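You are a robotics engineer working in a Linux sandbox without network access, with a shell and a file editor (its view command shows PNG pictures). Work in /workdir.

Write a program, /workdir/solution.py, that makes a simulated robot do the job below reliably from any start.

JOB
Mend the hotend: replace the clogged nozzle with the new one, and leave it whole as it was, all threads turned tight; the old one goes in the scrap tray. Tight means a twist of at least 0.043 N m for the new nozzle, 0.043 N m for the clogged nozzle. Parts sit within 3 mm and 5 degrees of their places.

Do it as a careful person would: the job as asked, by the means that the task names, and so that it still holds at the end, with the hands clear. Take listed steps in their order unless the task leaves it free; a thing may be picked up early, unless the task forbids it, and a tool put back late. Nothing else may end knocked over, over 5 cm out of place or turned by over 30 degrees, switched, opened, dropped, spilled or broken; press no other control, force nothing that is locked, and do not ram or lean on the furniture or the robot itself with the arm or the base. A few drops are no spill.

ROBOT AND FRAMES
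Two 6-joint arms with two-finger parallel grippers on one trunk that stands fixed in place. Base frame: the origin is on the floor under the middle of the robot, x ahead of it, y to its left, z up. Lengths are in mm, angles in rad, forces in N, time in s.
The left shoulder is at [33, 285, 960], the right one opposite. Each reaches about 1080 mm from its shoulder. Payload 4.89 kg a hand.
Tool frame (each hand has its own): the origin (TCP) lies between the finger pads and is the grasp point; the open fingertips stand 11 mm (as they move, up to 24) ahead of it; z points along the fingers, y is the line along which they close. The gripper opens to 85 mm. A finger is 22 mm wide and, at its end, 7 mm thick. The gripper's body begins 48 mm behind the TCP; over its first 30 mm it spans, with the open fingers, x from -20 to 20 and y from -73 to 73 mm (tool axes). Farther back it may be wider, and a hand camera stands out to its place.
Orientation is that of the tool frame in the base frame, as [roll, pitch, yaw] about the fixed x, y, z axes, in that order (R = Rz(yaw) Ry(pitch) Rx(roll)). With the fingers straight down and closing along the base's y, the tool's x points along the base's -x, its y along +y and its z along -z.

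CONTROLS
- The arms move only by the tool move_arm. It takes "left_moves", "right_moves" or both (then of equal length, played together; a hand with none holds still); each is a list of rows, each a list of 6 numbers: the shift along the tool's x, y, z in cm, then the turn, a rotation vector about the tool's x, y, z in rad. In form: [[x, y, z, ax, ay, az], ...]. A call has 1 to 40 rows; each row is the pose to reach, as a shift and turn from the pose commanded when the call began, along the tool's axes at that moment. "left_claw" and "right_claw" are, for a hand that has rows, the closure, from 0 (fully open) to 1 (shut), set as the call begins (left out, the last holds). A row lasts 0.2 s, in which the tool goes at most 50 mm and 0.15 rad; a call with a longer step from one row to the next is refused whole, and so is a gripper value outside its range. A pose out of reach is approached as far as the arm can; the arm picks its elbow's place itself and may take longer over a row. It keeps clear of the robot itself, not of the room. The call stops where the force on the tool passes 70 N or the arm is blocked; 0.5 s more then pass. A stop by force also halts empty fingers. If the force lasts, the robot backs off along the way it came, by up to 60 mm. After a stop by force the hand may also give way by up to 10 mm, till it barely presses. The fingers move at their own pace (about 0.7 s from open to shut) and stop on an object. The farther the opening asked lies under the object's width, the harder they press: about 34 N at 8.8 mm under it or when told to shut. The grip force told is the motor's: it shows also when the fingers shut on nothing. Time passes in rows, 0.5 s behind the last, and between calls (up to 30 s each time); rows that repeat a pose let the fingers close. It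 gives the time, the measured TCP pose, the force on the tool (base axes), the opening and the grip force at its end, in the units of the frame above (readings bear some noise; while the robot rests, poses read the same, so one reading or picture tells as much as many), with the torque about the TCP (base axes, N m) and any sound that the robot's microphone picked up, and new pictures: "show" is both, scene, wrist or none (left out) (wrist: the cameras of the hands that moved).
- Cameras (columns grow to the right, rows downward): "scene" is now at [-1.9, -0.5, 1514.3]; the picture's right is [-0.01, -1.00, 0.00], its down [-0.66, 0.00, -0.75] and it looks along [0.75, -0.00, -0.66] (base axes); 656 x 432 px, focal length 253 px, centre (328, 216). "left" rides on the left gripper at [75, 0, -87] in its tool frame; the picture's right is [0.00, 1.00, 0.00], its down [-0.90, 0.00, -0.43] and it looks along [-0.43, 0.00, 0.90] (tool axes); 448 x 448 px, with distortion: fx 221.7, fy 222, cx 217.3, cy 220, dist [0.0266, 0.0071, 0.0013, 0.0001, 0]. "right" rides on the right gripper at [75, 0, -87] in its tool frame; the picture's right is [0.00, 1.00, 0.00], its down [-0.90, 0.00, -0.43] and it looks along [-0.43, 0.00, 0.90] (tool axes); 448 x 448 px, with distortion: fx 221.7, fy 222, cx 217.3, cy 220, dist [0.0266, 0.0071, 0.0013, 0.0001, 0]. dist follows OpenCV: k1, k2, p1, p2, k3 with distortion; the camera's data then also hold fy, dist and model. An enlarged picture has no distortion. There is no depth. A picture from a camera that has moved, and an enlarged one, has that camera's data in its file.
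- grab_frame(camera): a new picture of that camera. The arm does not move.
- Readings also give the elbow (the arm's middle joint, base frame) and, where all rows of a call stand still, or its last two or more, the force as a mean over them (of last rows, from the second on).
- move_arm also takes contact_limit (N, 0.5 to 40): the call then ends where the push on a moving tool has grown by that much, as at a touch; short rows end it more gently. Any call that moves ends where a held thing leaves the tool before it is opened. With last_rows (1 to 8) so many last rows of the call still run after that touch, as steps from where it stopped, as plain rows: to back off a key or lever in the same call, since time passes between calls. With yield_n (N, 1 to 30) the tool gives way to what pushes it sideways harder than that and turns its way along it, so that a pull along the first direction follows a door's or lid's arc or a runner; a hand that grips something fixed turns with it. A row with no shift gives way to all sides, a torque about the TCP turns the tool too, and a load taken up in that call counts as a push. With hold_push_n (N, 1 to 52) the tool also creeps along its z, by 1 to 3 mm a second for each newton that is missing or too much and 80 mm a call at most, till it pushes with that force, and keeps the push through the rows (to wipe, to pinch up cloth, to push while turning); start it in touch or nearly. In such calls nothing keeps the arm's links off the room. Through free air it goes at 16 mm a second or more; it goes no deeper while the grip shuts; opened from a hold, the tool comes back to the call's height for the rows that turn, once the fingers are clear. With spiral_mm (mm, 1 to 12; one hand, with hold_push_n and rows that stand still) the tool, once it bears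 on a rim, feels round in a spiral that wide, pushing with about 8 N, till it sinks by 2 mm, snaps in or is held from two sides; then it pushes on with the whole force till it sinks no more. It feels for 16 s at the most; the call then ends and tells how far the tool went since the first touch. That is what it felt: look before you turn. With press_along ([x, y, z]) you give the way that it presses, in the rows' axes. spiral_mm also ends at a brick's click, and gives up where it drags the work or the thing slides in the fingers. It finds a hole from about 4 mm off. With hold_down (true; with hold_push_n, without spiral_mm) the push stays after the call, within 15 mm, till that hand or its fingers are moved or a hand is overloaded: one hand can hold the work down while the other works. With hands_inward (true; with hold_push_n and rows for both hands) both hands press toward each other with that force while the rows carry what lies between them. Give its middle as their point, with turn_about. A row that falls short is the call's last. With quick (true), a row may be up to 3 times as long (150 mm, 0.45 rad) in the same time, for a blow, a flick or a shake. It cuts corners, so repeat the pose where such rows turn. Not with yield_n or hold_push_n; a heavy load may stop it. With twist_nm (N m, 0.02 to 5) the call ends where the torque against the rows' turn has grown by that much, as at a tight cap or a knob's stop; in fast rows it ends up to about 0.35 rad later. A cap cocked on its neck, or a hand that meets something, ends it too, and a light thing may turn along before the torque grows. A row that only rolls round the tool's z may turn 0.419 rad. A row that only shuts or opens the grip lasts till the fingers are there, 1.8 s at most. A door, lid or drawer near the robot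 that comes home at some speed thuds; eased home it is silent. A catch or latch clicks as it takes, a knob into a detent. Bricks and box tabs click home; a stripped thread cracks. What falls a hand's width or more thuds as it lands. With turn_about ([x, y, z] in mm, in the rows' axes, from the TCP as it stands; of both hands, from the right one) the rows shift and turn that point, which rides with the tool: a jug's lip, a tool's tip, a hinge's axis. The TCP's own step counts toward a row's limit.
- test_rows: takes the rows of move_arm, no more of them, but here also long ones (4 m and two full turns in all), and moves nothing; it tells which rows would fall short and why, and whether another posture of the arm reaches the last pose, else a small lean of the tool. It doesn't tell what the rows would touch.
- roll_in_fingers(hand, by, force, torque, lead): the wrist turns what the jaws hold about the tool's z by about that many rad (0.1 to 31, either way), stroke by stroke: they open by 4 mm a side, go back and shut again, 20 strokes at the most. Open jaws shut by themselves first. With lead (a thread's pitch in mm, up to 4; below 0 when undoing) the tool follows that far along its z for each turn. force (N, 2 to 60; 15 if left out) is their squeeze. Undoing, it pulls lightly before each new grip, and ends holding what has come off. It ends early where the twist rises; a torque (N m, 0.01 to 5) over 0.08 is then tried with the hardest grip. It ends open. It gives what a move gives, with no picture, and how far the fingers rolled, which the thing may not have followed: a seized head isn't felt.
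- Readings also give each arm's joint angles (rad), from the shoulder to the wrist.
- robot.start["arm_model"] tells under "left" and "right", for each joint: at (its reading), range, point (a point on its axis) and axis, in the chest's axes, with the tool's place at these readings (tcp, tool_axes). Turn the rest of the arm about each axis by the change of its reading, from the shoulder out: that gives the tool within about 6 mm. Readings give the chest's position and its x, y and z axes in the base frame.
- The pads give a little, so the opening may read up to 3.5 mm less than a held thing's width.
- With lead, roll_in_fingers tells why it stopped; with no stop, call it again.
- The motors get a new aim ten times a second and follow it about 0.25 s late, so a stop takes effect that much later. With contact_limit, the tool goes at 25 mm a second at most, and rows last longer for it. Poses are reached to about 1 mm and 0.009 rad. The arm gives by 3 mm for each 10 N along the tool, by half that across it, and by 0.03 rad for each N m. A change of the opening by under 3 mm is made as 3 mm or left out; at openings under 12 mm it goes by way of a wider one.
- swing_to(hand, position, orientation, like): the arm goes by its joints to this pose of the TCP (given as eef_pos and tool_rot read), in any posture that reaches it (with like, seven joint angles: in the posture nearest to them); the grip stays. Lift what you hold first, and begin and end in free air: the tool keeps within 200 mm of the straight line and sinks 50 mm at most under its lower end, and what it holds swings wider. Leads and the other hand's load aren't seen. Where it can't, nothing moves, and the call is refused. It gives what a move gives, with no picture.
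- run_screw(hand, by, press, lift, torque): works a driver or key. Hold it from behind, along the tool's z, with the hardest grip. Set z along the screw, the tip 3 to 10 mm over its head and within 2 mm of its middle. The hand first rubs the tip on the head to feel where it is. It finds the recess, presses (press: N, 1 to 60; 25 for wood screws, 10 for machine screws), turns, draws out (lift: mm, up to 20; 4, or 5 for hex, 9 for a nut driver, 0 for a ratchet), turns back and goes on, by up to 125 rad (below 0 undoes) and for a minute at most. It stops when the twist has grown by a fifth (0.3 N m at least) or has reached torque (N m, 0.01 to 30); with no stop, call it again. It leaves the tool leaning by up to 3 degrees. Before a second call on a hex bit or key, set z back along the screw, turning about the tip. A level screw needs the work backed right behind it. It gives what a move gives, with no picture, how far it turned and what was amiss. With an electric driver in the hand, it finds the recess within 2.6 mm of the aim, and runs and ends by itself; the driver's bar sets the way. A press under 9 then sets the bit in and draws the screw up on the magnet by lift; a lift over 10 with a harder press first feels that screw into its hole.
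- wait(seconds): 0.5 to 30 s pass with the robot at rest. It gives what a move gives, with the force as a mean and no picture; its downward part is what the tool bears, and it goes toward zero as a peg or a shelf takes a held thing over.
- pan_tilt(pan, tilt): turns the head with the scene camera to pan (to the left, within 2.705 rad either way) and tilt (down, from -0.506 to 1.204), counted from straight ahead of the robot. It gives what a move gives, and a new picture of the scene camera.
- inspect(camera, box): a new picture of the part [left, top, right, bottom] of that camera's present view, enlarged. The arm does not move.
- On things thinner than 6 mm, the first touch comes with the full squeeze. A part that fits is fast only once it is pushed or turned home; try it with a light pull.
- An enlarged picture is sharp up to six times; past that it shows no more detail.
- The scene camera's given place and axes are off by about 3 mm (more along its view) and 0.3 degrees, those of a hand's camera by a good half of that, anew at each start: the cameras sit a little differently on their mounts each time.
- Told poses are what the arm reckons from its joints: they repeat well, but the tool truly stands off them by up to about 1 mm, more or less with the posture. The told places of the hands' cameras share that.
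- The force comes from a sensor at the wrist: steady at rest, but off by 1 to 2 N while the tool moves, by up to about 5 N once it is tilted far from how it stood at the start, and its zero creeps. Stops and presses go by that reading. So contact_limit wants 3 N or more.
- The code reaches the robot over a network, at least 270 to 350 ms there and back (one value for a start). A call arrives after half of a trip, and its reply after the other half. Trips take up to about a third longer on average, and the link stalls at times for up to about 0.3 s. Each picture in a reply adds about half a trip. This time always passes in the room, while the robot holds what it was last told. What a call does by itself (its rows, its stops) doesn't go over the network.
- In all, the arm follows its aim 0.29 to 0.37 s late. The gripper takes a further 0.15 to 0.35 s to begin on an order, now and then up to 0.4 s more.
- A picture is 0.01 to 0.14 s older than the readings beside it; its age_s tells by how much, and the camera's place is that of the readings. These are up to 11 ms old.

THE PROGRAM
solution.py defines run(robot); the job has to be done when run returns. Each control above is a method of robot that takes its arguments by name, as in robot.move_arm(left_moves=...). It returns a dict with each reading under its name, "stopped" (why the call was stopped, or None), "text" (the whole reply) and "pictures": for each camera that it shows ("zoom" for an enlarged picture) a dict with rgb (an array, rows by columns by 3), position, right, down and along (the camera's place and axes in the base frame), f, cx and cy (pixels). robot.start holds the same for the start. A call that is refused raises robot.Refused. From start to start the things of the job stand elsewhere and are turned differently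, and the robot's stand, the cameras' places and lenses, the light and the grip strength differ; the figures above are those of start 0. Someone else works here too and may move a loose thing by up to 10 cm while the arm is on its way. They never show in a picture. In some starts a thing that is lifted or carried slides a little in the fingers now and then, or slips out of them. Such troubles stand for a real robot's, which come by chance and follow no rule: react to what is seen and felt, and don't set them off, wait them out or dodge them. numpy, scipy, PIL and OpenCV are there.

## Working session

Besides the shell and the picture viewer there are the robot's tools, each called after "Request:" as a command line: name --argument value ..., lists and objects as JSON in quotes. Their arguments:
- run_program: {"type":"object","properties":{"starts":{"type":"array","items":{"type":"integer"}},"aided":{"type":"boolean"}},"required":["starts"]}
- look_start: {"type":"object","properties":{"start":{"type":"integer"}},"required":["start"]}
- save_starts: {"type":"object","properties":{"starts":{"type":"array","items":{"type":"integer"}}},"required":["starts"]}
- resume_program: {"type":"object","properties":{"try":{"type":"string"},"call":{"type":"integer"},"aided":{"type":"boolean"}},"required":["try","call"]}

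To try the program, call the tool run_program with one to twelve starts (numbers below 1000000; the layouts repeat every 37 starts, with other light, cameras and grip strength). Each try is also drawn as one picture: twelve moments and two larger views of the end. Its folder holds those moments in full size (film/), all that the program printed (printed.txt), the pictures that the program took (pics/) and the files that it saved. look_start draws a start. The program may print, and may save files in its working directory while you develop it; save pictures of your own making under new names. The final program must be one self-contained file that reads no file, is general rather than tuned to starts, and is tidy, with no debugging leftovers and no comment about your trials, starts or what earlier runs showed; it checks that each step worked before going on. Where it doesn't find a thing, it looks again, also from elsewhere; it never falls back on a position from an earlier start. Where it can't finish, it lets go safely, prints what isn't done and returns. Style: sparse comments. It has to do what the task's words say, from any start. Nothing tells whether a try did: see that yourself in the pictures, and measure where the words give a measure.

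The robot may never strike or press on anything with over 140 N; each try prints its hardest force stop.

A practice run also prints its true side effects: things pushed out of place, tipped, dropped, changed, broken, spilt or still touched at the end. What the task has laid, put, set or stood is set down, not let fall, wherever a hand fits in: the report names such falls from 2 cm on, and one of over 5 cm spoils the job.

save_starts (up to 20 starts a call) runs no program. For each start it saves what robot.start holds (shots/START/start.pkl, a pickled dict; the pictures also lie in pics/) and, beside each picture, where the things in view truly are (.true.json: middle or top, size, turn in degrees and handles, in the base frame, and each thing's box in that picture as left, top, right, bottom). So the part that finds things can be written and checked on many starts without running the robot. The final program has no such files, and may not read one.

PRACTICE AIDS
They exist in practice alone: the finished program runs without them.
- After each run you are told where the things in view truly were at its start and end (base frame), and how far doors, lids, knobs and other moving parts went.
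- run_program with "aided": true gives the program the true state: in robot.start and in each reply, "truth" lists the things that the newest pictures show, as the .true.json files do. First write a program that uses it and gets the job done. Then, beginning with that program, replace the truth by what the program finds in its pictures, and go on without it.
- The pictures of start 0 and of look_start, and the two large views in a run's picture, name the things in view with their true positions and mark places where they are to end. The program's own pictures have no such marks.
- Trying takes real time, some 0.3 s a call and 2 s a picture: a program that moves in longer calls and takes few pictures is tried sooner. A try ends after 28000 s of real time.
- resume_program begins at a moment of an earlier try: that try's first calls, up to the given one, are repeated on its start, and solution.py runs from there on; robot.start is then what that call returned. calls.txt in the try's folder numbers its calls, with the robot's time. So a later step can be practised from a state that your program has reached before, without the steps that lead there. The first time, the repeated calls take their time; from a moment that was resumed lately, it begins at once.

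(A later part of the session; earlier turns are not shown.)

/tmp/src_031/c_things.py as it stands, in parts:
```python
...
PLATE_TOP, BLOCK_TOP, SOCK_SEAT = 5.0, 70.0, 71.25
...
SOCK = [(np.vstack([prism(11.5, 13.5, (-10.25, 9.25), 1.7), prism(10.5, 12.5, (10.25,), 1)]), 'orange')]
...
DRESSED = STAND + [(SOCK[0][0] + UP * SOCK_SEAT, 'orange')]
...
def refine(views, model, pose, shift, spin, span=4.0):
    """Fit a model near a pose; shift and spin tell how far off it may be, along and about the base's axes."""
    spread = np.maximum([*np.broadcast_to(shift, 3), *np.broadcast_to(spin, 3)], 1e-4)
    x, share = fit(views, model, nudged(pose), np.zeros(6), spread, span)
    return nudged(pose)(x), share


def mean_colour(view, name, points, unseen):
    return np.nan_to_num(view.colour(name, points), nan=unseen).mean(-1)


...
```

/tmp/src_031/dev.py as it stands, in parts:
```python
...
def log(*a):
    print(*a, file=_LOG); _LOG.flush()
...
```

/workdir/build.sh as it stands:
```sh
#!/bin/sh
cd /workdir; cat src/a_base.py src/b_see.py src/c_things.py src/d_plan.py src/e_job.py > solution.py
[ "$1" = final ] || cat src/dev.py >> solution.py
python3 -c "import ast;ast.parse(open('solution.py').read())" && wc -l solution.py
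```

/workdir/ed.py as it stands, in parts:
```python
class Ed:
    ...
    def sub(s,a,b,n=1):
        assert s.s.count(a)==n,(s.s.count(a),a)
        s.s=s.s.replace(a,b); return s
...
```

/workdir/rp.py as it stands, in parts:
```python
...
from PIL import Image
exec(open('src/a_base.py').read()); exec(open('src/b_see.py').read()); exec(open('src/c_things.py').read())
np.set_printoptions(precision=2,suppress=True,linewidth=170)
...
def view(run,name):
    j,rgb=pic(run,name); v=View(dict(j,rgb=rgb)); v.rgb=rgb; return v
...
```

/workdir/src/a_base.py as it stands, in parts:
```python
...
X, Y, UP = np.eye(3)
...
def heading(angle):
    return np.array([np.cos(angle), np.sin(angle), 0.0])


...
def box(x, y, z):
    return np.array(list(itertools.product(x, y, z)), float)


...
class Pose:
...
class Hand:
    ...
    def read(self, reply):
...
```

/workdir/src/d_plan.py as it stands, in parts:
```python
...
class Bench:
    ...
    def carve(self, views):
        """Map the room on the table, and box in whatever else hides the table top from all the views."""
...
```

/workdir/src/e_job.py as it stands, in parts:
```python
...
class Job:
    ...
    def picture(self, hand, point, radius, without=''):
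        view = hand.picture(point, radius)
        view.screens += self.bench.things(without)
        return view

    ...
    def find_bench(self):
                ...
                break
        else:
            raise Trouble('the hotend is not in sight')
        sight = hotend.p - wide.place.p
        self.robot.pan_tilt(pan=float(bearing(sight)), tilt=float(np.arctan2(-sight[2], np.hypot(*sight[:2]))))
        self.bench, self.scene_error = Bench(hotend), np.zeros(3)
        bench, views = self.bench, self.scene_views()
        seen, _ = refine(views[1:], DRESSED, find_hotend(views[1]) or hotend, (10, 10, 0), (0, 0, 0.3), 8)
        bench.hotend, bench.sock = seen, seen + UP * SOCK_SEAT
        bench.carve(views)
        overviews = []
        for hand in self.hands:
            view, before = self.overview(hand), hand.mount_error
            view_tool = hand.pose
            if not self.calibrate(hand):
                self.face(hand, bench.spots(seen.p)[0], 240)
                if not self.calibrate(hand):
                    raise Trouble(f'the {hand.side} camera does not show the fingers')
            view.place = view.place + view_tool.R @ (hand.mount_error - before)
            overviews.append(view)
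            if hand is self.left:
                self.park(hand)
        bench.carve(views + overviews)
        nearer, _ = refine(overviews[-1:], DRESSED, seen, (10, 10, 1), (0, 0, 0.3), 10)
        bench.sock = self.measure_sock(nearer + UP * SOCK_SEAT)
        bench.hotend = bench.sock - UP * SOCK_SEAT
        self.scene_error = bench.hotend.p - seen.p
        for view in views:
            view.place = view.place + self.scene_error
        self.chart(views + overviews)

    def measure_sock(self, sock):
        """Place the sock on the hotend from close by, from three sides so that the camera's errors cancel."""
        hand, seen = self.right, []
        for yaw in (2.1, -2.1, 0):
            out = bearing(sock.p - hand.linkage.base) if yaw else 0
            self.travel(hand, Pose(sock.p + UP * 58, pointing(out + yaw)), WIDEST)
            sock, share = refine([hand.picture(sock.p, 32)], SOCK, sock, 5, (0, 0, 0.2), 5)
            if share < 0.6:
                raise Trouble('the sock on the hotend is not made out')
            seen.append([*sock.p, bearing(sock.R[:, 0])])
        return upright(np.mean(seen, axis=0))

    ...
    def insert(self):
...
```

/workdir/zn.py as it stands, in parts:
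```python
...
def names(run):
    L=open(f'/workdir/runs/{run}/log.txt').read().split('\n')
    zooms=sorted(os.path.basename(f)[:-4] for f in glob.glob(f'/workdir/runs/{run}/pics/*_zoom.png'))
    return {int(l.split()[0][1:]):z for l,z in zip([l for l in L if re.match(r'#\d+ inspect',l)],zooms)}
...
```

```bash
cd /workdir; cat > /tmp/e3.py <<'E'
import sys; sys.path.insert(0,'/workdir')
from ed import Ed
with Ed('c_things.py') as e:
    e.sub("""def mean_colour(view, name, points, unseen):
""",'''def seek(views, model, pose, shift, spin, span):
    """Like refine, but where the fit is poor it starts anew from places all round."""
    fits, steps = [], np.array([0, -1, 1, -2, 2]) * 1.2 * span
    for offset in sorted(box(steps, steps, [0]), key=np.linalg.norm):
        fits.append(refine(views, model, pose + offset, shift, spin, span))
        if fits[-1][1] > 0.8:
            break
    return max(fits, key=second)


def mean_colour(view, name, points, unseen):
''')
with Ed('e_job.py') as e:
    e.sub("""        bench.carve(views + overviews)
        nearer, _ = refine(overviews[-1:], DRESSED, seen, (10, 10, 1), (0, 0, 0.3), 10)
        bench.sock = self.measure_sock(nearer + UP * SOCK_SEAT)
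""","""        bench.hotend, _ = seek(overviews[-1:], DRESSED, seen, (10, 10, 1), (0, 0, 0.3), 10)
        bench.sock = bench.seat
        bench.carve(views + overviews)
        bench.sock = self.measure_sock(bench.sock)
""")
    e.sub("""sock, share = refine([hand.picture(sock.p, 32)], SOCK, sock, 5, (0, 0, 0.2), 5)""","""sock, share = seek([hand.picture(sock.p, 32)], SOCK, sock, 5, (0, 0, 0.2), 5)""")
    e.sub("""        bench.hotend, bench.sock = seen, seen + UP * SOCK_SEAT
""","""        bench.hotend, bench.sock = seen, seen + UP * SOCK_SEAT
""")
E
python3 /tmp/e3.py; cat > /tmp/t10.py <<'E'
import sys,re,os,time; sys.path.insert(0,'/workdir'); os.chdir('/workdir')
from rp import *
import zn
rng=np.random.default_rng(0); A=[];B=[]
for f in sorted(glob.glob('runs/0[23]*/log.txt')):
    run=f.split('/')[1]
    if int(run[:3])<24: continue
    T=open(f).read()
    m=re.findall(r'fit find_bench<attempt \[(\d+)\] \[([^\]]*)\]',T)
    s=re.findall(r'fit measure_sock<find_bench \[(\d+)\] \[([^\]]*)\].*share ([\d.]+)',T)
    if len(m)<2 or not s: continue
    p=np.array(s[-1][1].split(),float); true=np.array([round((p[0]-23)/50)*50+23,round((p[1]+2)/50)*50-2,740.])
    N=zn.names(run); v=view(run,N[int(m[1][0])]); v2=view(run,N[int(s[0][0])])
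    for r in (8,15,22,28):
        t=time.time(); g,sh=seek([v],DRESSED,Pose(true+heading(rng.uniform(0,7))*r,np.eye(3)),(10,10,1),(0,0,.3),10)
        A.append((r,np.linalg.norm(g.p-true),sh,time.time()-t))
        if A[-1][1]>6.5: print('ov',run,np.array(A[-1]))
    for r in (3,6,10,14):
        t=time.time(); g,sh=seek([v2],SOCK,Pose(true+UP*SOCK_SEAT+heading(rng.uniform(0,7))*r,np.eye(3)),5,(0,0,.2),5)
        B.append((r,np.linalg.norm(g.p-true-UP*SOCK_SEAT),sh,time.time()-t))
        if B[-1][1]>5.5 or sh<.7: print('sock',run,np.array(B[-1]))
for R in (np.array(A),np.array(B)):
    for r in np.unique(R[:,0]): S=R[R[:,0]==r]; print(r,S.max(0),np.median(S,0),S.min(0))
E
python3 /tmp/t10.py
```

```text
sock 032_start318 [3.   6.59 0.98 0.01]
sock 032_start318 [6.   6.42 0.98 0.01]
sock 032_start318 [10.    6.78  0.98  0.01]
sock 032_start318 [14.    6.34  0.98  0.06]
sock 033_start320 [3.   6.17 1.   0.01]
sock 033_start320 [6.   6.24 1.   0.01]
sock 033_start320 [10.    5.97  1.    0.02]
sock 033_start320 [14.    5.81  0.93  0.01]
8.0 [8.   5.33 0.8  0.19] [8.   2.07 0.59 0.17] [8.   0.38 0.38 0.01]
15.0 [15.    5.44  0.8   0.19] [15.    2.05  0.6   0.17] [15.    0.45  0.39  0.05]
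22.0 [22.    5.4   0.8   0.18] [22.    2.12  0.58  0.17] [22.    0.38  0.38  0.05]
28.0 [28.    5.37  0.8   0.19] [28.    2.25  0.6   0.17] [28.    0.53  0.39  0.07]
3.0 [3.   6.59 1.   0.01] [3.   2.18 1.   0.01] [3.   0.78 0.97 0.  ]
6.0 [6.   6.42 1.   0.02] [6.   2.16 1.   0.01] [6.   0.69 0.97 0.  ]
10.0 [10.    6.78  1.    0.04] [10.    2.18  1.    0.02] [10.    0.68  0.88  0.  ]
14.0 [14.    6.34  1.    0.07] [14.    2.23  1.    0.03] [14.    0.78  0.84  0.01]
```

```bash
cd /workdir; ./build.sh final; awk 'length>120' solution.py | wc -l; grep -nE "open\(|pickle|truth|log\(" solution.py | grep -v np.log; python3 -c "import ast;ast.parse(open('solution.py').read())"; cp solution.py /tmp/final_034.py
```

```text
1550 solution.py
0
```

Request:
run_program --starts '[330,331,332,333,335,336,337,338,339,340,341,342]'

```text
start 330: the program ran to its end; ended at 547 s after 120 calls; force stops 0; side effects: none; picture: runs/034_start330/film.png
truly, at the start (base frame, mm): new nozzle middle [692.0, -131.0, 746.0], turned 20.0 degrees; silicone sock middle [773.0, -102.0, 811.0], turned -90.0 degrees; scrap top [897.0, -105.0, 744.0], turned -93.0 degrees; bearing pack middle [733.0, -352.0, 748.0], turned -6.0 degrees; brown mailer left inner wall middle [734.0, -450.0, 741.0], turned to 0.0 degrees (shut 90.0, open 0.0); brown mailer left wall top middle [734.0, -482.0, 741.0], turned to 0.0 degrees (shut 90.0, open 0.0); brown mailer left front ear middle [654.0, -524.0, 741.0], turned to -0.0 degrees (shut 90.0, open 0.0); brown mailer left outer wall middle [734.0, -514.0, 741.0], turned to -0.0 degrees (shut 90.0, open 0.0); brown mailer left back ear middle [814.0, -524.0, 741.0], turned to 0.0 degrees (shut 90.0, open 0.0); brown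 mailer front wall middle [653.0, -632.0, 741.0], turned to 0.0 degrees (shut 90.0, open 0.0); brown mailer middle [734.0, -632.0, 741.0], turned -90.0 degrees
truly, at the end (base frame, mm): new nozzle middle [773.0, -102.0, 807.0], turned -155.0 degrees; silicone sock middle [773.0, -102.0, 811.0], turned -90.0 degrees; scrap top [897.0, -105.0, 744.0], turned -93.0 degrees; brown mailer left front ear middle [654.0, -524.0, 741.0], turned to -0.0 degrees (shut 90.0, open 0.0); brown mailer front wall middle [653.0, -632.0, 741.0], turned to 0.0 degrees (shut 90.0, open 0.0); brown mailer right front ear middle [654.0, -740.0, 741.0], turned to -0.0 degrees (shut 90.0, open 0.0); brown mailer left outer wall middle [734.0, -514.0, 741.0], turned to -0.0 degrees (shut 90.0, open 0.0); brown mailer middle [734.0, -632.0, 741.0], turned -90.0 degrees; brown mailer left wall top middle [734.0, -482.0, 741.0], turned to 0.0 degrees (shut 90.0, open 0.0); brown mailer left inner wall middle [734.0, -450.0, 741.0], turned to 0.0 degrees (shut 90.0, open 0.0); brown mailer right outer wall middle [734.0, -750.0, 741.0], turned to -0.0 degrees (shut 90.0, open 0.0); bearing pack middle [733.0, -352.0, 748.0], turned -6.0 degrees; brown mailer left back ear middle [814.0, -524.0, 741.0], turned to 0.0 degrees (shut 90.0, open 0.0); brown mailer back wall middle [816.0, -632.0, 741.0], turned to -0.0 degrees (shut 90.0, open 0.0); brown mailer right inner wall middle [734.0, -814.0, 741.0], turned to 0.0 degrees (shut 90.0, open 0.0)
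truly, parts that move: brown mailer left inner wall turns from 90 (shut) to 0 (open) degrees: 0 at the start, 0 to 0 on the way, 0 at the end; brown mailer left wall top turns from 90 (shut) to 0 (open) degrees: 0 at the start, 0 to 0 on the way, 0 at the end; brown mailer left front ear turns from 90 (shut) to 0 (open) degrees: -0 at the start, -0 to -0 on the way, -0 at the end; brown mailer left outer wall turns from 90 (shut) to 0 (open) degrees: -0 at the start, -0 to -0 on the way, -0 at the end; brown mailer left back ear turns from 90 (shut) to 0 (open) degrees: 0 at the start, 0 to 0 on the way, 0 at the end; brown mailer front wall turns from 90 (shut) to 0 (open) degrees: 0 at the start, 0 to 0 on the way, 0 at the end; brown mailer right front ear turns from 90 (shut) to 0 (open) degrees: -0 at the start, -0 to -0 on the way, -0 at the end; brown mailer right outer wall turns from 90 (shut) to 0 (open) degrees: -0 at the start, -0 to -0 on the way, -0 at the end
The hotend is mended.

start 331: the program ran to its end; ended at 569 s after 131 calls; force stops 0; side effects: none; picture: runs/034_start331/film.png
truly, at the start (base frame, mm): new nozzle middle [641.0, -73.0, 746.0], turned -147.0 degrees; silicone sock middle [773.0, -152.0, 811.0], turned -90.0 degrees; scrap top [895.0, -38.0, 744.0], turned 127.0 degrees; bearing pack middle [733.0, -402.0, 748.0], turned -6.0 degrees; brown mailer left inner wall middle [734.0, -500.0, 741.0], turned to 0.0 degrees (shut 90.0, open 0.0); brown mailer left wall top middle [734.0, -532.0, 741.0], turned to 0.0 degrees (shut 90.0, open 0.0); brown mailer left front ear middle [654.0, -574.0, 741.0], turned to -0.0 degrees (shut 90.0, open 0.0); brown mailer left outer wall middle [734.0,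 -564.0, 741.0], turned to -0.0 degrees (shut 90.0, open 0.0); brown mailer left back ear middle [814.0, -574.0, 741.0], turned to 0.0 degrees (shut 90.0, open 0.0)
truly, at the end (base frame, mm): new nozzle middle [773.0, -152.0, 807.0], turned -162.0 degrees; silicone sock middle [773.0, -152.0, 811.0], turned -90.0 degrees; scrap top [895.0, -38.0, 744.0], turned 127.0 degrees; brown mailer left front ear middle [654.0, -574.0, 741.0], turned to -0.0 degrees (shut 90.0, open 0.0); brown mailer front wall middle [653.0, -682.0, 741.0], turned to 0.0 degrees (shut 90.0, open 0.0); brown mailer left outer wall middle [734.0, -564.0, 741.0], turned to -0.0 degrees (shut 90.0, open 0.0); brown mailer left wall top middle [734.0, -532.0, 741.0], turned to 0.0 degrees (shut 90.0, open 0.0); brown mailer left inner wall middle [734.0, -500.0, 741.0], turned to 0.0 degrees (shut 90.0, open 0.0); brown mailer middle [734.0, -682.0, 741.0], turned -90.0 degrees; brown mailer right front ear middle [654.0, -790.0, 741.0], turned to -0.0 degrees (shut 90.0, open 0.0); bearing pack middle [733.0, -402.0, 748.0], turned -6.0 degrees; brown mailer left back ear middle [814.0, -574.0, 741.0], turned to 0.0 degrees (shut 90.0, open 0.0); brown mailer right outer wall middle [734.0, -800.0, 741.0], turned to -0.0 degrees (shut 90.0, open 0.0)
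truly, parts that move: brown mailer left inner wall turns from 90 (shut) to 0 (open) degrees: 0 at the start, 0 to 0 on the way, 0 at the end; brown mailer left wall top turns from 90 (shut) to 0 (open) degrees: 0 at the start, 0 to 0 on the way, 0 at the end; brown mailer left front ear turns from 90 (shut) to 0 (open) degrees: -0 at the start, -0 to -0 on the way, -0 at the end; brown mailer left outer wall turns from 90 (shut) to 0 (open) degrees: -0 at the start, -0 to -0 on the way, -0 at the end; brown mailer left back ear turns from 90 (shut) to 0 (open) degrees: 0 at the start, 0 to 0 on the way, 0 at the end; brown mailer front wall turns from 90 (shut) to 0 (open) degrees: 0 at the start, 0 to 0 on the way, 0 at the end; brown mailer right front ear turns from 90 (shut) to 0 (open) degrees: -0 at the start, -0 to -0 on the way, -0 at the end; brown mailer right outer wall turns from 90 (shut) to 0 (open) degrees: -0 at the start, -0 to -0 on the way, -0 at the end
put_sock_on: the sock was not taken
The hotend is mended.

start 332: the program ran to its end; ended at 525 s after 116 calls; force stops 0; side effects: none; picture: runs/034_start332/film.png
truly, at the start (base frame, mm): new nozzle middle [851.0, -27.0, 751.0], turned 108.0 degrees; silicone sock middle [823.0, -52.0, 811.0], turned -90.0 degrees; scrap top [928.0, -155.0, 744.0], turned -64.0 degrees; bearing pack middle [783.0, -302.0, 748.0], turned -6.0 degrees; brown mailer left inner wall middle [784.0, -400.0, 741.0], turned to 0.0 degrees (shut 90.0, open 0.0); brown mailer left front ear middle [704.0, -474.0, 741.0], turned to -0.0 degrees (shut 90.0, open 0.0); brown mailer left wall top middle [784.0, -432.0, 741.0], turned to 0.0 degrees (shut 90.0, open 0.0); brown mailer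 left outer wall middle [784.0, -464.0, 741.0], turned to -0.0 degrees (shut 90.0, open 0.0)
truly, at the end (base frame, mm): new nozzle middle [823.0, -52.0, 807.0], turned -146.0 degrees; silicone sock middle [823.0, -52.0, 811.0], turned -90.0 degrees; scrap top [928.0, -155.0, 744.0], turned -64.0 degrees; brown mailer front wall middle [703.0, -582.0, 741.0], turned to 0.0 degrees (shut 90.0, open 0.0); brown mailer left front ear middle [704.0, -474.0, 741.0], turned to -0.0 degrees (shut 90.0, open 0.0); brown mailer right front ear middle [704.0, -690.0, 741.0], turned to -0.0 degrees (shut 90.0, open 0.0); brown mailer middle [784.0, -582.0, 741.0], turned -90.0 degrees; brown mailer left outer wall middle [784.0, -464.0, 741.0], turned to -0.0 degrees (shut 90.0, open 0.0); brown mailer right outer wall middle [784.0, -700.0, 741.0], turned to -0.0 degrees (shut 90.0, open 0.0); brown mailer left wall top middle [784.0, -432.0, 741.0], turned to 0.0 degrees (shut 90.0, open 0.0); brown mailer right wall top middle [784.0, -732.0, 741.0], turned to 0.0 degrees (shut 90.0, open 0.0); brown mailer left inner wall middle [784.0, -400.0, 741.0], turned to 0.0 degrees (shut 90.0, open 0.0)
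truly, parts that move: brown mailer left inner wall turns from 90 (shut) to 0 (open) degrees: 0 at the start, 0 to 0 on the way, 0 at the end; brown mailer left front ear turns from 90 (shut) to 0 (open) degrees: -0 at the start, -0 to -0 on the way, -0 at the end; brown mailer left wall top turns from 90 (shut) to 0 (open) degrees: 0 at the start, 0 to 0 on the way, 0 at the end; brown mailer left outer wall turns from 90 (shut) to 0 (open) degrees: -0 at the start, -0 to -0 on the way, -0 at the end; brown mailer front wall turns from 90 (shut) to 0 (open) degrees: 0 at the start, 0 to 0 on the way, 0 at the end; brown mailer right front ear turns from 90 (shut) to 0 (open) degrees: -0 at the start, -0 to -0 on the way, -0 at the end; brown mailer right outer wall turns from 90 (shut) to 0 (open) degrees: -0 at the start, -0 to -0 on the way, -0 at the end; brown mailer right wall top turns from 90 (shut) to 0 (open) degrees: 0 at the start, 0 to 0 on the way, 0 at the end
The hotend is mended.

start 333: the program ran to its end; ended at 560 s after 117 calls; force stops 0; side effects: none; picture: runs/034_start333/film.png
truly, at the start (base frame, mm): new nozzle middle [859.0, 36.0, 746.0], turned 73.0 degrees; silicone sock middle [823.0, -52.0, 811.0], turned -90.0 degrees; scrap top [943.0, -156.0, 744.0], turned -92.0 degrees; brown mailer left front ear middle [704.0, -474.0, 741.0], turned to -0.0 degrees (shut 90.0, open 0.0); brown mailer left inner wall middle [784.0, -400.0, 741.0], turned to 0.0 degrees (shut 90.0, open 0.0); bearing pack middle [783.0, -302.0, 748.0], turned -6.0 degrees; brown mailer left wall top middle [784.0, -432.0, 741.0], turned to 0.0 degrees (shut 90.0, open 0.0); brown mailer left outer wall middle [784.0, -464.0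, 741.0], turned to -0.0 degrees (shut 90.0, open 0.0); brown mailer front wall middle [703.0, -582.0, 741.0], turned to 0.0 degrees (shut 90.0, open 0.0); brown mailer middle [784.0, -582.0, 741.0], turned -90.0 degrees; brown mailer left back ear middle [864.0, -474.0, 741.0], turned to 0.0 degrees (shut 90.0, open 0.0)
truly, at the end (base frame, mm): new nozzle middle [823.0, -52.0, 807.0], turned -132.0 degrees; silicone sock middle [823.0, -52.0, 811.0], turned -90.0 degrees; scrap top [943.0, -156.0, 744.0], turned -92.0 degrees; brown mailer front wall middle [703.0, -582.0, 741.0], turned to 0.0 degrees (shut 90.0, open 0.0); brown mailer left front ear middle [704.0, -474.0, 741.0], turned to -0.0 degrees (shut 90.0, open 0.0); brown mailer right front ear middle [704.0, -690.0, 741.0], turned to -0.0 degrees (shut 90.0, open 0.0); brown mailer middle [784.0, -582.0, 741.0], turned -90.0 degrees; brown mailer left outer wall middle [784.0, -464.0, 741.0], turned to -0.0 degrees (shut 90.0, open 0.0); brown mailer right outer wall middle [784.0, -700.0, 741.0], turned to -0.0 degrees (shut 90.0, open 0.0); brown mailer left wall top middle [784.0, -432.0, 741.0], turned to 0.0 degrees (shut 90.0, open 0.0); brown mailer right wall top middle [784.0, -732.0, 741.0], turned to 0.0 degrees (shut 90.0, open 0.0); brown mailer left inner wall middle [784.0, -400.0, 741.0], turned to 0.0 degrees (shut 90.0, open 0.0)
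truly, parts that move: brown mailer left front ear turns from 90 (shut) to 0 (open) degrees: -0 at the start, -0 to -0 on the way, -0 at the end; brown mailer left inner wall turns from 90 (shut) to 0 (open) degrees: 0 at the start, 0 to 0 on the way, 0 at the end; brown mailer left wall top turns from 90 (shut) to 0 (open) degrees: 0 at the start, 0 to 0 on the way, 0 at the end; brown mailer left outer wall turns from 90 (shut) to 0 (open) degrees: -0 at the start, -0 to -0 on the way, -0 at the end; brown mailer front wall turns from 90 (shut) to 0 (open) degrees: 0 at the start, 0 to 0 on the way, 0 at the end; brown mailer left back ear turns from 90 (shut) to 0 (open) degrees: 0 at the start, 0 to 0 on the way, 0 at the end; brown mailer right front ear turns from 90 (shut) to 0 (open) degrees: -0 at the start, -0 to -0 on the way, -0 at the end; brown mailer right outer wall turns from 90 (shut) to 0 (open) degrees: -0 at the start, -0 to -0 on the way, -0 at the end
The hotend is mended.

start 335: the program ran to its end; ended at 576 s after 121 calls; force stops 0; side effects: none; picture: runs/034_start335/film.png
truly, at the start (base frame, mm): silicone sock middle [823.0, -52.0, 811.0], turned -90.0 degrees; scrap top [906.0, -3.0, 744.0], turned 103.0 degrees; bearing pack middle [783.0, -302.0, 748.0], turned -6.0 degrees; brown mailer left front ear middle [704.0, -474.0, 741.0], turned to -0.0 degrees (shut 90.0, open 0.0)
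truly, at the end (base frame, mm): new nozzle middle [823.0, -52.0, 807.0], turned -156.0 degrees; silicone sock middle [823.0, -52.0, 811.0], turned -90.0 degrees; clogged nozzle middle [907.0, -21.0, 751.0], turned 120.0 degrees; scrap top [906.0, -3.0, 744.0], turned 103.0 degrees; brown mailer front wall middle [703.0, -582.0, 741.0], turned to 0.0 degrees (shut 90.0, open 0.0); brown mailer left front ear middle [704.0, -474.0, 741.0], turned to -0.0 degrees (shut 90.0, open 0.0); brown mailer right front ear middle [704.0, -690.0, 741.0], turned to -0.0 degrees (shut 90.0, open 0.0); brown mailer middle [784.0, -582.0, 741.0], turned -90.0 degrees; brown mailer left outer wall middle [784.0, -464.0, 741.0], turned to -0.0 degrees (shut 90.0, open 0.0); brown mailer right outer wall middle [784.0, -700.0, 741.0], turned to -0.0 degrees (shut 90.0, open 0.0); brown mailer left wall top middle [784.0, -432.0, 741.0], turned to 0.0 degrees (shut 90.0, open 0.0); brown mailer right wall top middle [784.0, -732.0, 741.0], turned to 0.0 degrees (shut 90.0, open 0.0); brown mailer left inner wall middle [784.0, -400.0, 741.0], turned to 0.0 degrees (shut 90.0, open 0.0)
truly, parts that move: brown mailer left front ear turns from 90 (shut) to 0 (open) degrees: -0 at the start, -0 to -0 on the way, -0 at the end; brown mailer front wall turns from 90 (shut) to 0 (open) degrees: 0 at the start, 0 to 0 on the way, 0 at the end; brown mailer right front ear turns from 90 (shut) to 0 (open) degrees: -0 at the start, -0 to -0 on the way, -0 at the end; brown mailer left outer wall turns from 90 (shut) to 0 (open) degrees: -0 at the start, -0 to -0 on the way, -0 at the end; brown mailer right outer wall turns from 90 (shut) to 0 (open) degrees: -0 at the start, -0 to -0 on the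 way, -0 at the end; brown mailer left wall top turns from 90 (shut) to 0 (open) degrees: 0 at the start, 0 to 0 on the way, 0 at the end; brown mailer right wall top turns from 90 (shut) to 0 (open) degrees: 0 at the start, 0 to 0 on the way, 0 at the end; brown mailer left inner wall turns from 90 (shut) to 0 (open) degrees: 0 at the start, 0 to 0 on the way, 0 at the end
The hotend is mended.

start 336: the program ran to its end; ended at 499 s after 105 calls; force stops 0; side effects: none; picture: runs/034_start336/film.png
truly, at the start (base frame, mm): new nozzle middle [676.0, -245.0, 746.0], turned 21.0 degrees; silicone sock middle [773.0, -152.0, 811.0], turned -90.0 degrees; scrap top [882.0, -27.0, 744.0], turned -80.0 degrees; bearing pack middle [733.0, -402.0, 748.0], turned -6.0 degrees; brown mailer left front ear middle [654.0, -574.0, 741.0], turned to -0.0 degrees (shut 90.0, open 0.0); brown mailer left inner wall middle [734.0, -500.0, 741.0], turned to 0.0 degrees (shut 90.0, open 0.0); brown mailer left wall top middle [734.0, -532.0, 741.0], turned to 0.0 degrees (shut 90.0, open 0.0); brown mailer left outer wall middle [734.0, -564.0, 741.0], turned to -0.0 degrees (shut 90.0, open 0.0); brown mailer front wall middle [653.0, -682.0, 741.0], turned to 0.0 degrees (shut 90.0, open 0.0); brown mailer left back ear middle [814.0, -574.0, 741.0], turned to 0.0 degrees (shut 90.0, open 0.0); brown mailer middle [734.0, -682.0, 741.0], turned -90.0 degrees
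truly, at the end (base frame, mm): new nozzle middle [773.0, -152.0, 807.0], turned -153.0 degrees; silicone sock middle [773.0, -152.0, 811.0], turned -90.0 degrees; scrap top [882.0, -27.0, 744.0], turned -80.0 degrees; brown mailer left front ear middle [654.0, -574.0, 741.0], turned to -0.0 degrees (shut 90.0, open 0.0); brown mailer front wall middle [653.0, -682.0, 741.0], turned to 0.0 degrees (shut 90.0, open 0.0); brown mailer left outer wall middle [734.0, -564.0, 741.0], turned to -0.0 degrees (shut 90.0, open 0.0); brown mailer left wall top middle [734.0, -532.0, 741.0], turned to 0.0 degrees (shut 90.0, open 0.0); brown mailer left inner wall middle [734.0, -500.0, 741.0], turned to 0.0 degrees (shut 90.0, open 0.0); brown mailer middle [734.0, -682.0, 741.0], turned -90.0 degrees; brown mailer right front ear middle [654.0, -790.0, 741.0], turned to -0.0 degrees (shut 90.0, open 0.0); bearing pack middle [733.0, -402.0, 748.0], turned -6.0 degrees; brown mailer left back ear middle [814.0, -574.0, 741.0], turned to 0.0 degrees (shut 90.0, open 0.0); brown mailer right outer wall middle [734.0, -800.0, 741.0], turned to -0.0 degrees (shut 90.0, open 0.0)
truly, parts that move: brown mailer left front ear turns from 90 (shut) to 0 (open) degrees: -0 at the start, -0 to -0 on the way, -0 at the end; brown mailer left inner wall turns from 90 (shut) to 0 (open) degrees: 0 at the start, 0 to 0 on the way, 0 at the end; brown mailer left wall top turns from 90 (shut) to 0 (open) degrees: 0 at the start, 0 to 0 on the way, 0 at the end; brown mailer left outer wall turns from 90 (shut) to 0 (open) degrees: -0 at the start, -0 to -0 on the way, -0 at the end; brown mailer front wall turns from 90 (shut) to 0 (open) degrees: 0 at the start, 0 to 0 on the way, 0 at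 the end; brown mailer left back ear turns from 90 (shut) to 0 (open) degrees: 0 at the start, 0 to 0 on the way, 0 at the end; brown mailer right front ear turns from 90 (shut) to 0 (open) degrees: -0 at the start, -0 to -0 on the way, -0 at the end; brown mailer right outer wall turns from 90 (shut) to 0 (open) degrees: -0 at the start, -0 to -0 on the way, -0 at the end
The hotend is mended.

start 337: the program ran to its end; ended at 550 s after 122 calls; force stops 0; side effects: none; picture: runs/034_start337/film.png
truly, at the start (base frame, mm): new nozzle middle [887.0, -15.0, 746.0], turned 150.0 degrees; silicone sock middle [773.0, -102.0, 811.0], turned -90.0 degrees; scrap top [904.0, -209.0, 744.0], turned -92.0 degrees; bearing pack middle [733.0, -352.0, 748.0], turned -6.0 degrees; brown mailer left front ear middle [654.0, -524.0, 741.0], turned to -0.0 degrees (shut 90.0, open 0.0); brown mailer left inner wall middle [734.0, -450.0, 741.0], turned to 0.0 degrees (shut 90.0, open 0.0); brown mailer left wall top middle [734.0, -482.0, 741.0], turned to 0.0 degrees (shut 90.0, open 0.0); brown mailer left outer wall middle [734.0, -514.0, 741.0], turned to -0.0 degrees (shut 90.0, open 0.0); brown mailer front wall middle [653.0, -632.0, 741.0], turned to 0.0 degrees (shut 90.0, open 0.0)
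truly, at the end (base frame, mm): new nozzle middle [773.0, -102.0, 807.0], turned -110.0 degrees; silicone sock middle [773.0, -102.0, 811.0], turned -90.0 degrees; scrap top [904.0, -209.0, 744.0], turned -92.0 degrees; brown mailer left front ear middle [654.0, -524.0, 741.0], turned to -0.0 degrees (shut 90.0, open 0.0); brown mailer front wall middle [653.0, -632.0, 741.0], turned to 0.0 degrees (shut 90.0, open 0.0); brown mailer right front ear middle [654.0, -740.0, 741.0], turned to -0.0 degrees (shut 90.0, open 0.0); brown mailer left outer wall middle [734.0, -514.0, 741.0], turned to -0.0 degrees (shut 90.0, open 0.0); brown mailer middle [734.0, -632.0, 741.0], turned -90.0 degrees; brown mailer left wall top middle [734.0, -482.0, 741.0], turned to 0.0 degrees (shut 90.0, open 0.0); brown mailer left inner wall middle [734.0, -450.0, 741.0], turned to 0.0 degrees (shut 90.0, open 0.0); brown mailer right outer wall middle [734.0, -750.0, 741.0], turned to -0.0 degrees (shut 90.0, open 0.0); bearing pack middle [733.0, -352.0, 748.0], turned -6.0 degrees; brown mailer right wall top middle [734.0, -782.0, 741.0], turned to 0.0 degrees (shut 90.0, open 0.0); brown mailer left back ear middle [814.0, -524.0, 741.0], turned to 0.0 degrees (shut 90.0, open 0.0); brown mailer back wall middle [816.0, -632.0, 741.0], turned to -0.0 degrees (shut 90.0, open 0.0); brown mailer right inner wall middle [734.0, -814.0, 741.0], turned to 0.0 degrees (shut 90.0, open 0.0)
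truly, parts that move: brown mailer left front ear turns from 90 (shut) to 0 (open) degrees: -0 at the start, -0 to -0 on the way, -0 at the end; brown mailer left inner wall turns from 90 (shut) to 0 (open) degrees: 0 at the start, 0 to 0 on the way, 0 at the end; brown mailer left wall top turns from 90 (shut) to 0 (open) degrees: 0 at the start, 0 to 0 on the way, 0 at the end; brown mailer left outer wall turns from 90 (shut) to 0 (open) degrees: -0 at the start, -0 to -0 on the way, -0 at the end; brown mailer front wall turns from 90 (shut) to 0 (open) degrees: 0 at the start, 0 to 0 on the way, 0 at the end; brown mailer right front ear turns from 90 (shut) to 0 (open) degrees: -0 at the start, -0 to -0 on the way, -0 at the end; brown mailer right outer wall turns from 90 (shut) to 0 (open) degrees: -0 at the start, -0 to -0 on the way, -0 at the end; brown mailer right wall top turns from 90 (shut) to 0 (open) degrees: 0 at the start, 0 to 0 on the way, 0 at the end
The hotend is mended.

start 338: the program ran to its end; ended at 522 s after 103 calls; force stops 0; side effects: none; picture: runs/034_start338/film.png
truly, at the start (base frame, mm): new nozzle middle [762.0, -163.0, 746.0], turned -14.0 degrees; silicone sock middle [773.0, -52.0, 811.0], turned -90.0 degrees; scrap top [894.0, -82.0, 744.0], turned 93.0 degrees; bearing pack middle [733.0, -302.0, 748.0], turned -6.0 degrees; brown mailer left inner wall middle [734.0, -400.0, 741.0], turned to 0.0 degrees (shut 90.0, open 0.0); brown mailer left front ear middle [654.0, -474.0, 741.0], turned to -0.0 degrees (shut 90.0, open 0.0); brown mailer left wall top middle [734.0, -432.0, 741.0], turned to 0.0 degrees (shut 90.0, open 0.0); brown mailer left outer wall middle [734.0, -464.0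, 741.0], turned to -0.0 degrees (shut 90.0, open 0.0); brown mailer left back ear middle [814.0, -474.0, 741.0], turned to 0.0 degrees (shut 90.0, open 0.0); brown mailer front wall middle [653.0, -582.0, 741.0], turned to 0.0 degrees (shut 90.0, open 0.0); brown mailer middle [734.0, -582.0, 741.0], turned -90.0 degrees
truly, at the end (base frame, mm): new nozzle middle [773.0, -52.0, 807.0], turned -150.0 degrees; silicone sock middle [773.0, -52.0, 811.0], turned -90.0 degrees; scrap top [894.0, -82.0, 744.0], turned 93.0 degrees; brown mailer front wall middle [653.0, -582.0, 741.0], turned to 0.0 degrees (shut 90.0, open 0.0); brown mailer left front ear middle [654.0, -474.0, 741.0], turned to -0.0 degrees (shut 90.0, open 0.0); brown mailer right front ear middle [654.0, -690.0, 741.0], turned to -0.0 degrees (shut 90.0, open 0.0); brown mailer middle [734.0, -582.0, 741.0], turned -90.0 degrees; brown mailer left outer wall middle [734.0, -464.0, 741.0], turned to -0.0 degrees (shut 90.0, open 0.0); brown mailer right outer wall middle [734.0, -700.0, 741.0], turned to -0.0 degrees (shut 90.0, open 0.0); brown mailer left wall top middle [734.0, -432.0, 741.0], turned to 0.0 degrees (shut 90.0, open 0.0); brown mailer right wall top middle [734.0, -732.0, 741.0], turned to 0.0 degrees (shut 90.0, open 0.0); brown mailer left inner wall middle [734.0, -400.0, 741.0], turned to 0.0 degrees (shut 90.0, open 0.0); brown mailer right inner wall middle [734.0, -764.0, 741.0], turned to 0.0 degrees (shut 90.0, open 0.0); brown mailer back wall middle [816.0, -582.0, 741.0], turned to -0.0 degrees (shut 90.0, open 0.0); brown mailer left back ear middle [814.0, -474.0, 741.0], turned to 0.0 degrees (shut 90.0, open 0.0)
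truly, parts that move: brown mailer left inner wall turns from 90 (shut) to 0 (open) degrees: 0 at the start, 0 to 0 on the way, 0 at the end; brown mailer left front ear turns from 90 (shut) to 0 (open) degrees: -0 at the start, -0 to -0 on the way, -0 at the end; brown mailer left wall top turns from 90 (shut) to 0 (open) degrees: 0 at the start, 0 to 0 on the way, 0 at the end; brown mailer left outer wall turns from 90 (shut) to 0 (open) degrees: -0 at the start, -0 to -0 on the way, -0 at the end; brown mailer left back ear turns from 90 (shut) to 0 (open) degrees: 0 at the start, 0 to 0 on the way, 0 at the end; brown mailer front wall turns from 90 (shut) to 0 (open) degrees: 0 at the start, 0 to 0 on the way, 0 at the end; brown mailer right front ear turns from 90 (shut) to 0 (open) degrees: -0 at the start, -0 to -0 on the way, -0 at the end; brown mailer right outer wall turns from 90 (shut) to 0 (open) degrees: -0 at the start, -0 to -0 on the way, -0 at the end
The hotend is mended.

start 339: the program ran to its end; ended at 557 s after 118 calls; force stops 0; side effects: none; picture: runs/034_start339/film.png
truly, at the start (base frame, mm): new nozzle middle [685.0, 110.0, 746.0], turned 99.0 degrees; silicone sock middle [773.0, -102.0, 811.0], turned -90.0 degrees; scrap top [850.0, -148.0, 744.0], turned -103.0 degrees; bearing pack middle [733.0, -352.0, 748.0], turned -6.0 degrees; brown mailer left inner wall middle [734.0, -450.0, 741.0], turned to 0.0 degrees (shut 90.0, open 0.0); brown mailer left front ear middle [654.0, -524.0, 741.0], turned to -0.0 degrees (shut 90.0, open 0.0); brown mailer left wall top middle [734.0, -482.0, 741.0], turned to 0.0 degrees (shut 90.0, open 0.0); brown mailer left outer wall middle [734.0,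 -514.0, 741.0], turned to -0.0 degrees (shut 90.0, open 0.0); scrap tray middle [850.0, -148.0, 751.0], turned -103.0 degrees
truly, at the end (base frame, mm): new nozzle middle [773.0, -102.0, 807.0], turned 112.0 degrees; silicone sock middle [773.0, -102.0, 811.0], turned -91.0 degrees; clogged nozzle middle [836.0, -159.0, 751.0], turned 128.0 degrees; scrap top [850.0, -148.0, 744.0], turned -103.0 degrees; brown mailer left front ear middle [654.0, -524.0, 741.0], turned to -0.0 degrees (shut 90.0, open 0.0); brown mailer front wall middle [653.0, -632.0, 741.0], turned to 0.0 degrees (shut 90.0, open 0.0); brown mailer right front ear middle [654.0, -740.0, 741.0], turned to -0.0 degrees (shut 90.0, open 0.0); brown mailer left outer wall middle [734.0, -514.0, 741.0], turned to -0.0 degrees (shut 90.0, open 0.0); brown mailer middle [734.0, -632.0, 741.0], turned -90.0 degrees; brown mailer left wall top middle [734.0, -482.0, 741.0], turned to 0.0 degrees (shut 90.0, open 0.0); brown mailer left inner wall middle [734.0, -450.0, 741.0], turned to 0.0 degrees (shut 90.0, open 0.0); brown mailer right outer wall middle [734.0, -750.0, 741.0], turned to -0.0 degrees (shut 90.0, open 0.0); bearing pack middle [733.0, -352.0, 748.0], turned -6.0 degrees; brown mailer left back ear middle [814.0, -524.0, 741.0], turned to 0.0 degrees (shut 90.0, open 0.0); brown mailer back wall middle [816.0, -632.0, 741.0], turned to -0.0 degrees (shut 90.0, open 0.0); brown mailer right inner wall middle [734.0, -814.0, 741.0], turned to 0.0 degrees (shut 90.0, open 0.0)
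truly, parts that move: brown mailer left inner wall turns from 90 (shut) to 0 (open) degrees: 0 at the start, 0 to 0 on the way, 0 at the end; brown mailer left front ear turns from 90 (shut) to 0 (open) degrees: -0 at the start, -0 to -0 on the way, -0 at the end; brown mailer left wall top turns from 90 (shut) to 0 (open) degrees: 0 at the start, 0 to 0 on the way, 0 at the end; brown mailer left outer wall turns from 90 (shut) to 0 (open) degrees: -0 at the start, -0 to -0 on the way, -0 at the end; brown mailer front wall turns from 90 (shut) to 0 (open) degrees: 0 at the start, 0 to 0 on the way, 0 at the end; brown mailer right front ear turns from 90 (shut) to 0 (open) degrees: -0 at the start, -0 to -0 on the way, -0 at the end; brown mailer right outer wall turns from 90 (shut) to 0 (open) degrees: -0 at the start, -0 to -0 on the way, -0 at the end; brown mailer right wall top turns from 90 (shut) to 0 (open) degrees: 0 at the start, 0 to 0 on the way, 0 at the end
The hotend is mended.

start 340: the program ran to its end; ended at 553 s after 121 calls; force stops 0; side effects: none; picture: runs/034_start340/film.png
truly, at the start (base frame, mm): silicone sock middle [823.0, -52.0, 811.0], turned -90.0 degrees; scrap top [949.0, -227.0, 744.0], turned -115.0 degrees; bearing pack middle [783.0, -302.0, 748.0], turned -6.0 degrees; brown mailer left inner wall middle [784.0, -400.0, 741.0], turned to 0.0 degrees (shut 90.0, open 0.0); brown mailer left front ear middle [704.0, -474.0, 741.0], turned to -0.0 degrees (shut 90.0, open 0.0); brown mailer left wall top middle [784.0, -432.0, 741.0], turned to 0.0 degrees (shut 90.0, open 0.0); brown mailer left outer wall middle [784.0, -464.0, 741.0], turned to -0.0 degrees (shut 90.0, open 0.0);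 brown mailer left back ear middle [864.0, -474.0, 741.0], turned to 0.0 degrees (shut 90.0, open 0.0); brown mailer front wall middle [703.0, -582.0, 741.0], turned to 0.0 degrees (shut 90.0, open 0.0); scrap tray middle [949.0, -227.0, 751.0], turned -115.0 degrees; brown mailer middle [784.0, -582.0, 741.0], turned -90.0 degrees; brown mailer left lid wing middle [946.0, -484.0, 741.0], turned to 0.0 degrees (shut 90.0, open 0.0); brown mailer back wall middle [866.0, -582.0, 741.0], turned to -0.0 degrees (shut 90.0, open 0.0)
truly, at the end (base frame, mm): new nozzle middle [823.0, -52.0, 807.0], turned -88.0 degrees; silicone sock middle [823.0, -52.0, 811.0], turned -90.0 degrees; scrap top [949.0, -227.0, 744.0], turned -115.0 degrees; brown mailer front wall middle [703.0, -582.0, 741.0], turned to 0.0 degrees (shut 90.0, open 0.0); brown mailer left front ear middle [704.0, -474.0, 741.0], turned to -0.0 degrees (shut 90.0, open 0.0); brown mailer right front ear middle [704.0, -690.0, 741.0], turned to -0.0 degrees (shut 90.0, open 0.0); brown mailer middle [784.0, -582.0, 741.0], turned -90.0 degrees; brown mailer left outer wall middle [784.0, -464.0, 741.0], turned to -0.0 degrees (shut 90.0, open 0.0); brown mailer right outer wall middle [784.0, -700.0, 741.0], turned to -0.0 degrees (shut 90.0, open 0.0); brown mailer left wall top middle [784.0, -432.0, 741.0], turned to 0.0 degrees (shut 90.0, open 0.0); brown mailer right wall top middle [784.0, -732.0, 741.0], turned to 0.0 degrees (shut 90.0, open 0.0); brown mailer left inner wall middle [784.0, -400.0, 741.0], turned to 0.0 degrees (shut 90.0, open 0.0)
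truly, parts that move: brown mailer left inner wall turns from 90 (shut) to 0 (open) degrees: 0 at the start, 0 to 0 on the way, 0 at the end; brown mailer left front ear turns from 90 (shut) to 0 (open) degrees: -0 at the start, -0 to -0 on the way, -0 at the end; brown mailer left wall top turns from 90 (shut) to 0 (open) degrees: 0 at the start, 0 to 0 on the way, 0 at the end; brown mailer left outer wall turns from 90 (shut) to 0 (open) degrees: -0 at the start, -0 to -0 on the way, -0 at the end; brown mailer left back ear turns from 90 (shut) to 0 (open) degrees: 0 at the start, 0 to 0 on the way, 0 at the end; brown mailer front wall turns from 90 (shut) to 0 (open) degrees: 0 at the start, 0 to 0 on the way, 0 at the end; brown mailer left lid wing turns from 90 (shut) to 0 (open) degrees: 0 at the start, 0 to 0 on the way, 0 at the end; brown mailer back wall turns from 90 (shut) to 0 (open) degrees: -0 at the start, -0 to -0 on the way, -0 at the end
The hotend is mended.

start 341: the program ran to its end; ended at 549 s after 121 calls; force stops 0; side effects: none; picture: runs/034_start341/film.png
truly, at the start (base frame, mm): new nozzle middle [907.0, -121.0, 746.0], turned 151.0 degrees; silicone sock middle [823.0, -52.0, 811.0], turned -90.0 degrees; scrap top [929.0, -236.0, 744.0], turned -89.0 degrees; brown mailer left front ear middle [704.0, -474.0, 741.0], turned to -0.0 degrees (shut 90.0, open 0.0); bearing pack middle [783.0, -302.0, 748.0], turned -6.0 degrees; brown mailer left inner wall middle [784.0, -400.0, 741.0], turned to 0.0 degrees (shut 90.0, open 0.0); brown mailer left wall top middle [784.0, -432.0, 741.0], turned to 0.0 degrees (shut 90.0, open 0.0); brown mailer left outer wall middle [784.0, -464.0, 741.0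], turned to -0.0 degrees (shut 90.0, open 0.0)
truly, at the end (base frame, mm): new nozzle middle [823.0, -52.0, 807.0], turned -156.0 degrees; silicone sock middle [823.0, -52.0, 811.0], turned -90.0 degrees; scrap top [929.0, -236.0, 744.0], turned -89.0 degrees; brown mailer front wall middle [703.0, -582.0, 741.0], turned to 0.0 degrees (shut 90.0, open 0.0); brown mailer left front ear middle [704.0, -474.0, 741.0], turned to -0.0 degrees (shut 90.0, open 0.0); brown mailer right front ear middle [704.0, -690.0, 741.0], turned to -0.0 degrees (shut 90.0, open 0.0); brown mailer middle [784.0, -582.0, 741.0], turned -90.0 degrees; brown mailer left outer wall middle [784.0, -464.0, 741.0], turned to -0.0 degrees (shut 90.0, open 0.0); brown mailer right outer wall middle [784.0, -700.0, 741.0], turned to -0.0 degrees (shut 90.0, open 0.0); brown mailer left wall top middle [784.0, -432.0, 741.0], turned to 0.0 degrees (shut 90.0, open 0.0); brown mailer right wall top middle [784.0, -732.0, 741.0], turned to 0.0 degrees (shut 90.0, open 0.0); brown mailer left inner wall middle [784.0, -400.0, 741.0], turned to 0.0 degrees (shut 90.0, open 0.0)
truly, parts that move: brown mailer left front ear turns from 90 (shut) to 0 (open) degrees: -0 at the start, -0 to -0 on the way, -0 at the end; brown mailer left inner wall turns from 90 (shut) to 0 (open) degrees: 0 at the start, 0 to 0 on the way, 0 at the end; brown mailer left wall top turns from 90 (shut) to 0 (open) degrees: 0 at the start, 0 to 0 on the way, 0 at the end; brown mailer left outer wall turns from 90 (shut) to 0 (open) degrees: -0 at the start, -0 to -0 on the way, -0 at the end; brown mailer front wall turns from 90 (shut) to 0 (open) degrees: 0 at the start, 0 to 0 on the way, 0 at the end; brown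 mailer right front ear turns from 90 (shut) to 0 (open) degrees: -0 at the start, -0 to -0 on the way, -0 at the end; brown mailer right outer wall turns from 90 (shut) to 0 (open) degrees: -0 at the start, -0 to -0 on the way, -0 at the end; brown mailer right wall top turns from 90 (shut) to 0 (open) degrees: 0 at the start, 0 to 0 on the way, 0 at the end
The hotend is mended.

start 342: the program ran to its end; ended at 555 s after 130 calls; force stops 0; side effects: none; picture: runs/034_start342/film.png
truly, at the start (base frame, mm): new nozzle middle [792.0, -227.0, 746.0], turned -87.0 degrees; silicone sock middle [773.0, -52.0, 811.0], turned -90.0 degrees; scrap top [904.0, -242.0, 744.0], turned -78.0 degrees; brown mailer left front ear middle [654.0, -474.0, 741.0], turned to -0.0 degrees (shut 90.0, open 0.0); brown mailer left inner wall middle [734.0, -400.0, 741.0], turned to 0.0 degrees (shut 90.0, open 0.0); bearing pack middle [733.0, -302.0, 748.0], turned -6.0 degrees; brown mailer left wall top middle [734.0, -432.0, 741.0], turned to 0.0 degrees (shut 90.0, open 0.0); brown mailer left outer wall middle [734.0, -464.0, 741.0], turned to -0.0 degrees (shut 90.0, open 0.0); brown mailer front wall middle [653.0, -582.0, 741.0], turned to 0.0 degrees (shut 90.0, open 0.0); brown mailer middle [734.0, -582.0, 741.0], turned -90.0 degrees; brown mailer left back ear middle [814.0, -474.0, 741.0], turned to 0.0 degrees (shut 90.0, open 0.0); brown mailer right front ear middle [654.0, -690.0, 741.0], turned to -0.0 degrees (shut 90.0, open 0.0); brown mailer back wall middle [816.0, -582.0, 741.0], turned to -0.0 degrees (shut 90.0, open 0.0)
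truly, at the end (base frame, mm): new nozzle middle [773.0, -52.0, 807.0], turned 70.0 degrees; silicone sock middle [773.0, -52.0, 811.0], turned -90.0 degrees; scrap top [904.0, -242.0, 744.0], turned -78.0 degrees; brown mailer front wall middle [653.0, -582.0, 741.0], turned to 0.0 degrees (shut 90.0, open 0.0); brown mailer left front ear middle [654.0, -474.0, 741.0], turned to -0.0 degrees (shut 90.0, open 0.0); brown mailer right front ear middle [654.0, -690.0, 741.0], turned to -0.0 degrees (shut 90.0, open 0.0); brown mailer middle [734.0, -582.0, 741.0], turned -90.0 degrees; brown mailer left outer wall middle [734.0, -464.0, 741.0], turned to -0.0 degrees (shut 90.0, open 0.0); brown mailer right outer wall middle [734.0, -700.0, 741.0], turned to -0.0 degrees (shut 90.0, open 0.0); brown mailer left wall top middle [734.0, -432.0, 741.0], turned to 0.0 degrees (shut 90.0, open 0.0); brown mailer right wall top middle [734.0, -732.0, 741.0], turned to 0.0 degrees (shut 90.0, open 0.0); brown mailer left inner wall middle [734.0, -400.0, 741.0], turned to 0.0 degrees (shut 90.0, open 0.0); brown mailer right inner wall middle [734.0, -764.0, 741.0], turned to 0.0 degrees (shut 90.0, open 0.0); brown mailer back wall middle [816.0, -582.0, 741.0], turned to -0.0 degrees (shut 90.0, open 0.0); brown mailer left back ear middle [814.0, -474.0, 741.0], turned to 0.0 degrees (shut 90.0, open 0.0); brown mailer right back ear middle [814.0, -690.0, 741.0], turned to 0.0 degrees (shut 90.0, open 0.0)
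truly, parts that move: brown mailer left front ear turns from 90 (shut) to 0 (open) degrees: -0 at the start, -0 to -0 on the way, -0 at the end; brown mailer left inner wall turns from 90 (shut) to 0 (open) degrees: 0 at the start, 0 to 0 on the way, 0 at the end; brown mailer left wall top turns from 90 (shut) to 0 (open) degrees: 0 at the start, 0 to 0 on the way, 0 at the end; brown mailer left outer wall turns from 90 (shut) to 0 (open) degrees: -0 at the start, -0 to -0 on the way, -0 at the end; brown mailer front wall turns from 90 (shut) to 0 (open) degrees: 0 at the start, 0 to 0 on the way, 0 at the end; brown mailer left back ear turns from 90 (shut) to 0 (open) degrees: 0 at the start, 0 to 0 on the way, 0 at the end; brown mailer right front ear turns from 90 (shut) to 0 (open) degrees: -0 at the start, -0 to -0 on the way, -0 at the end; brown mailer back wall turns from 90 (shut) to 0 (open) degrees: -0 at the start, -0 to -0 on the way, -0 at the end
The hotend is mended.
```

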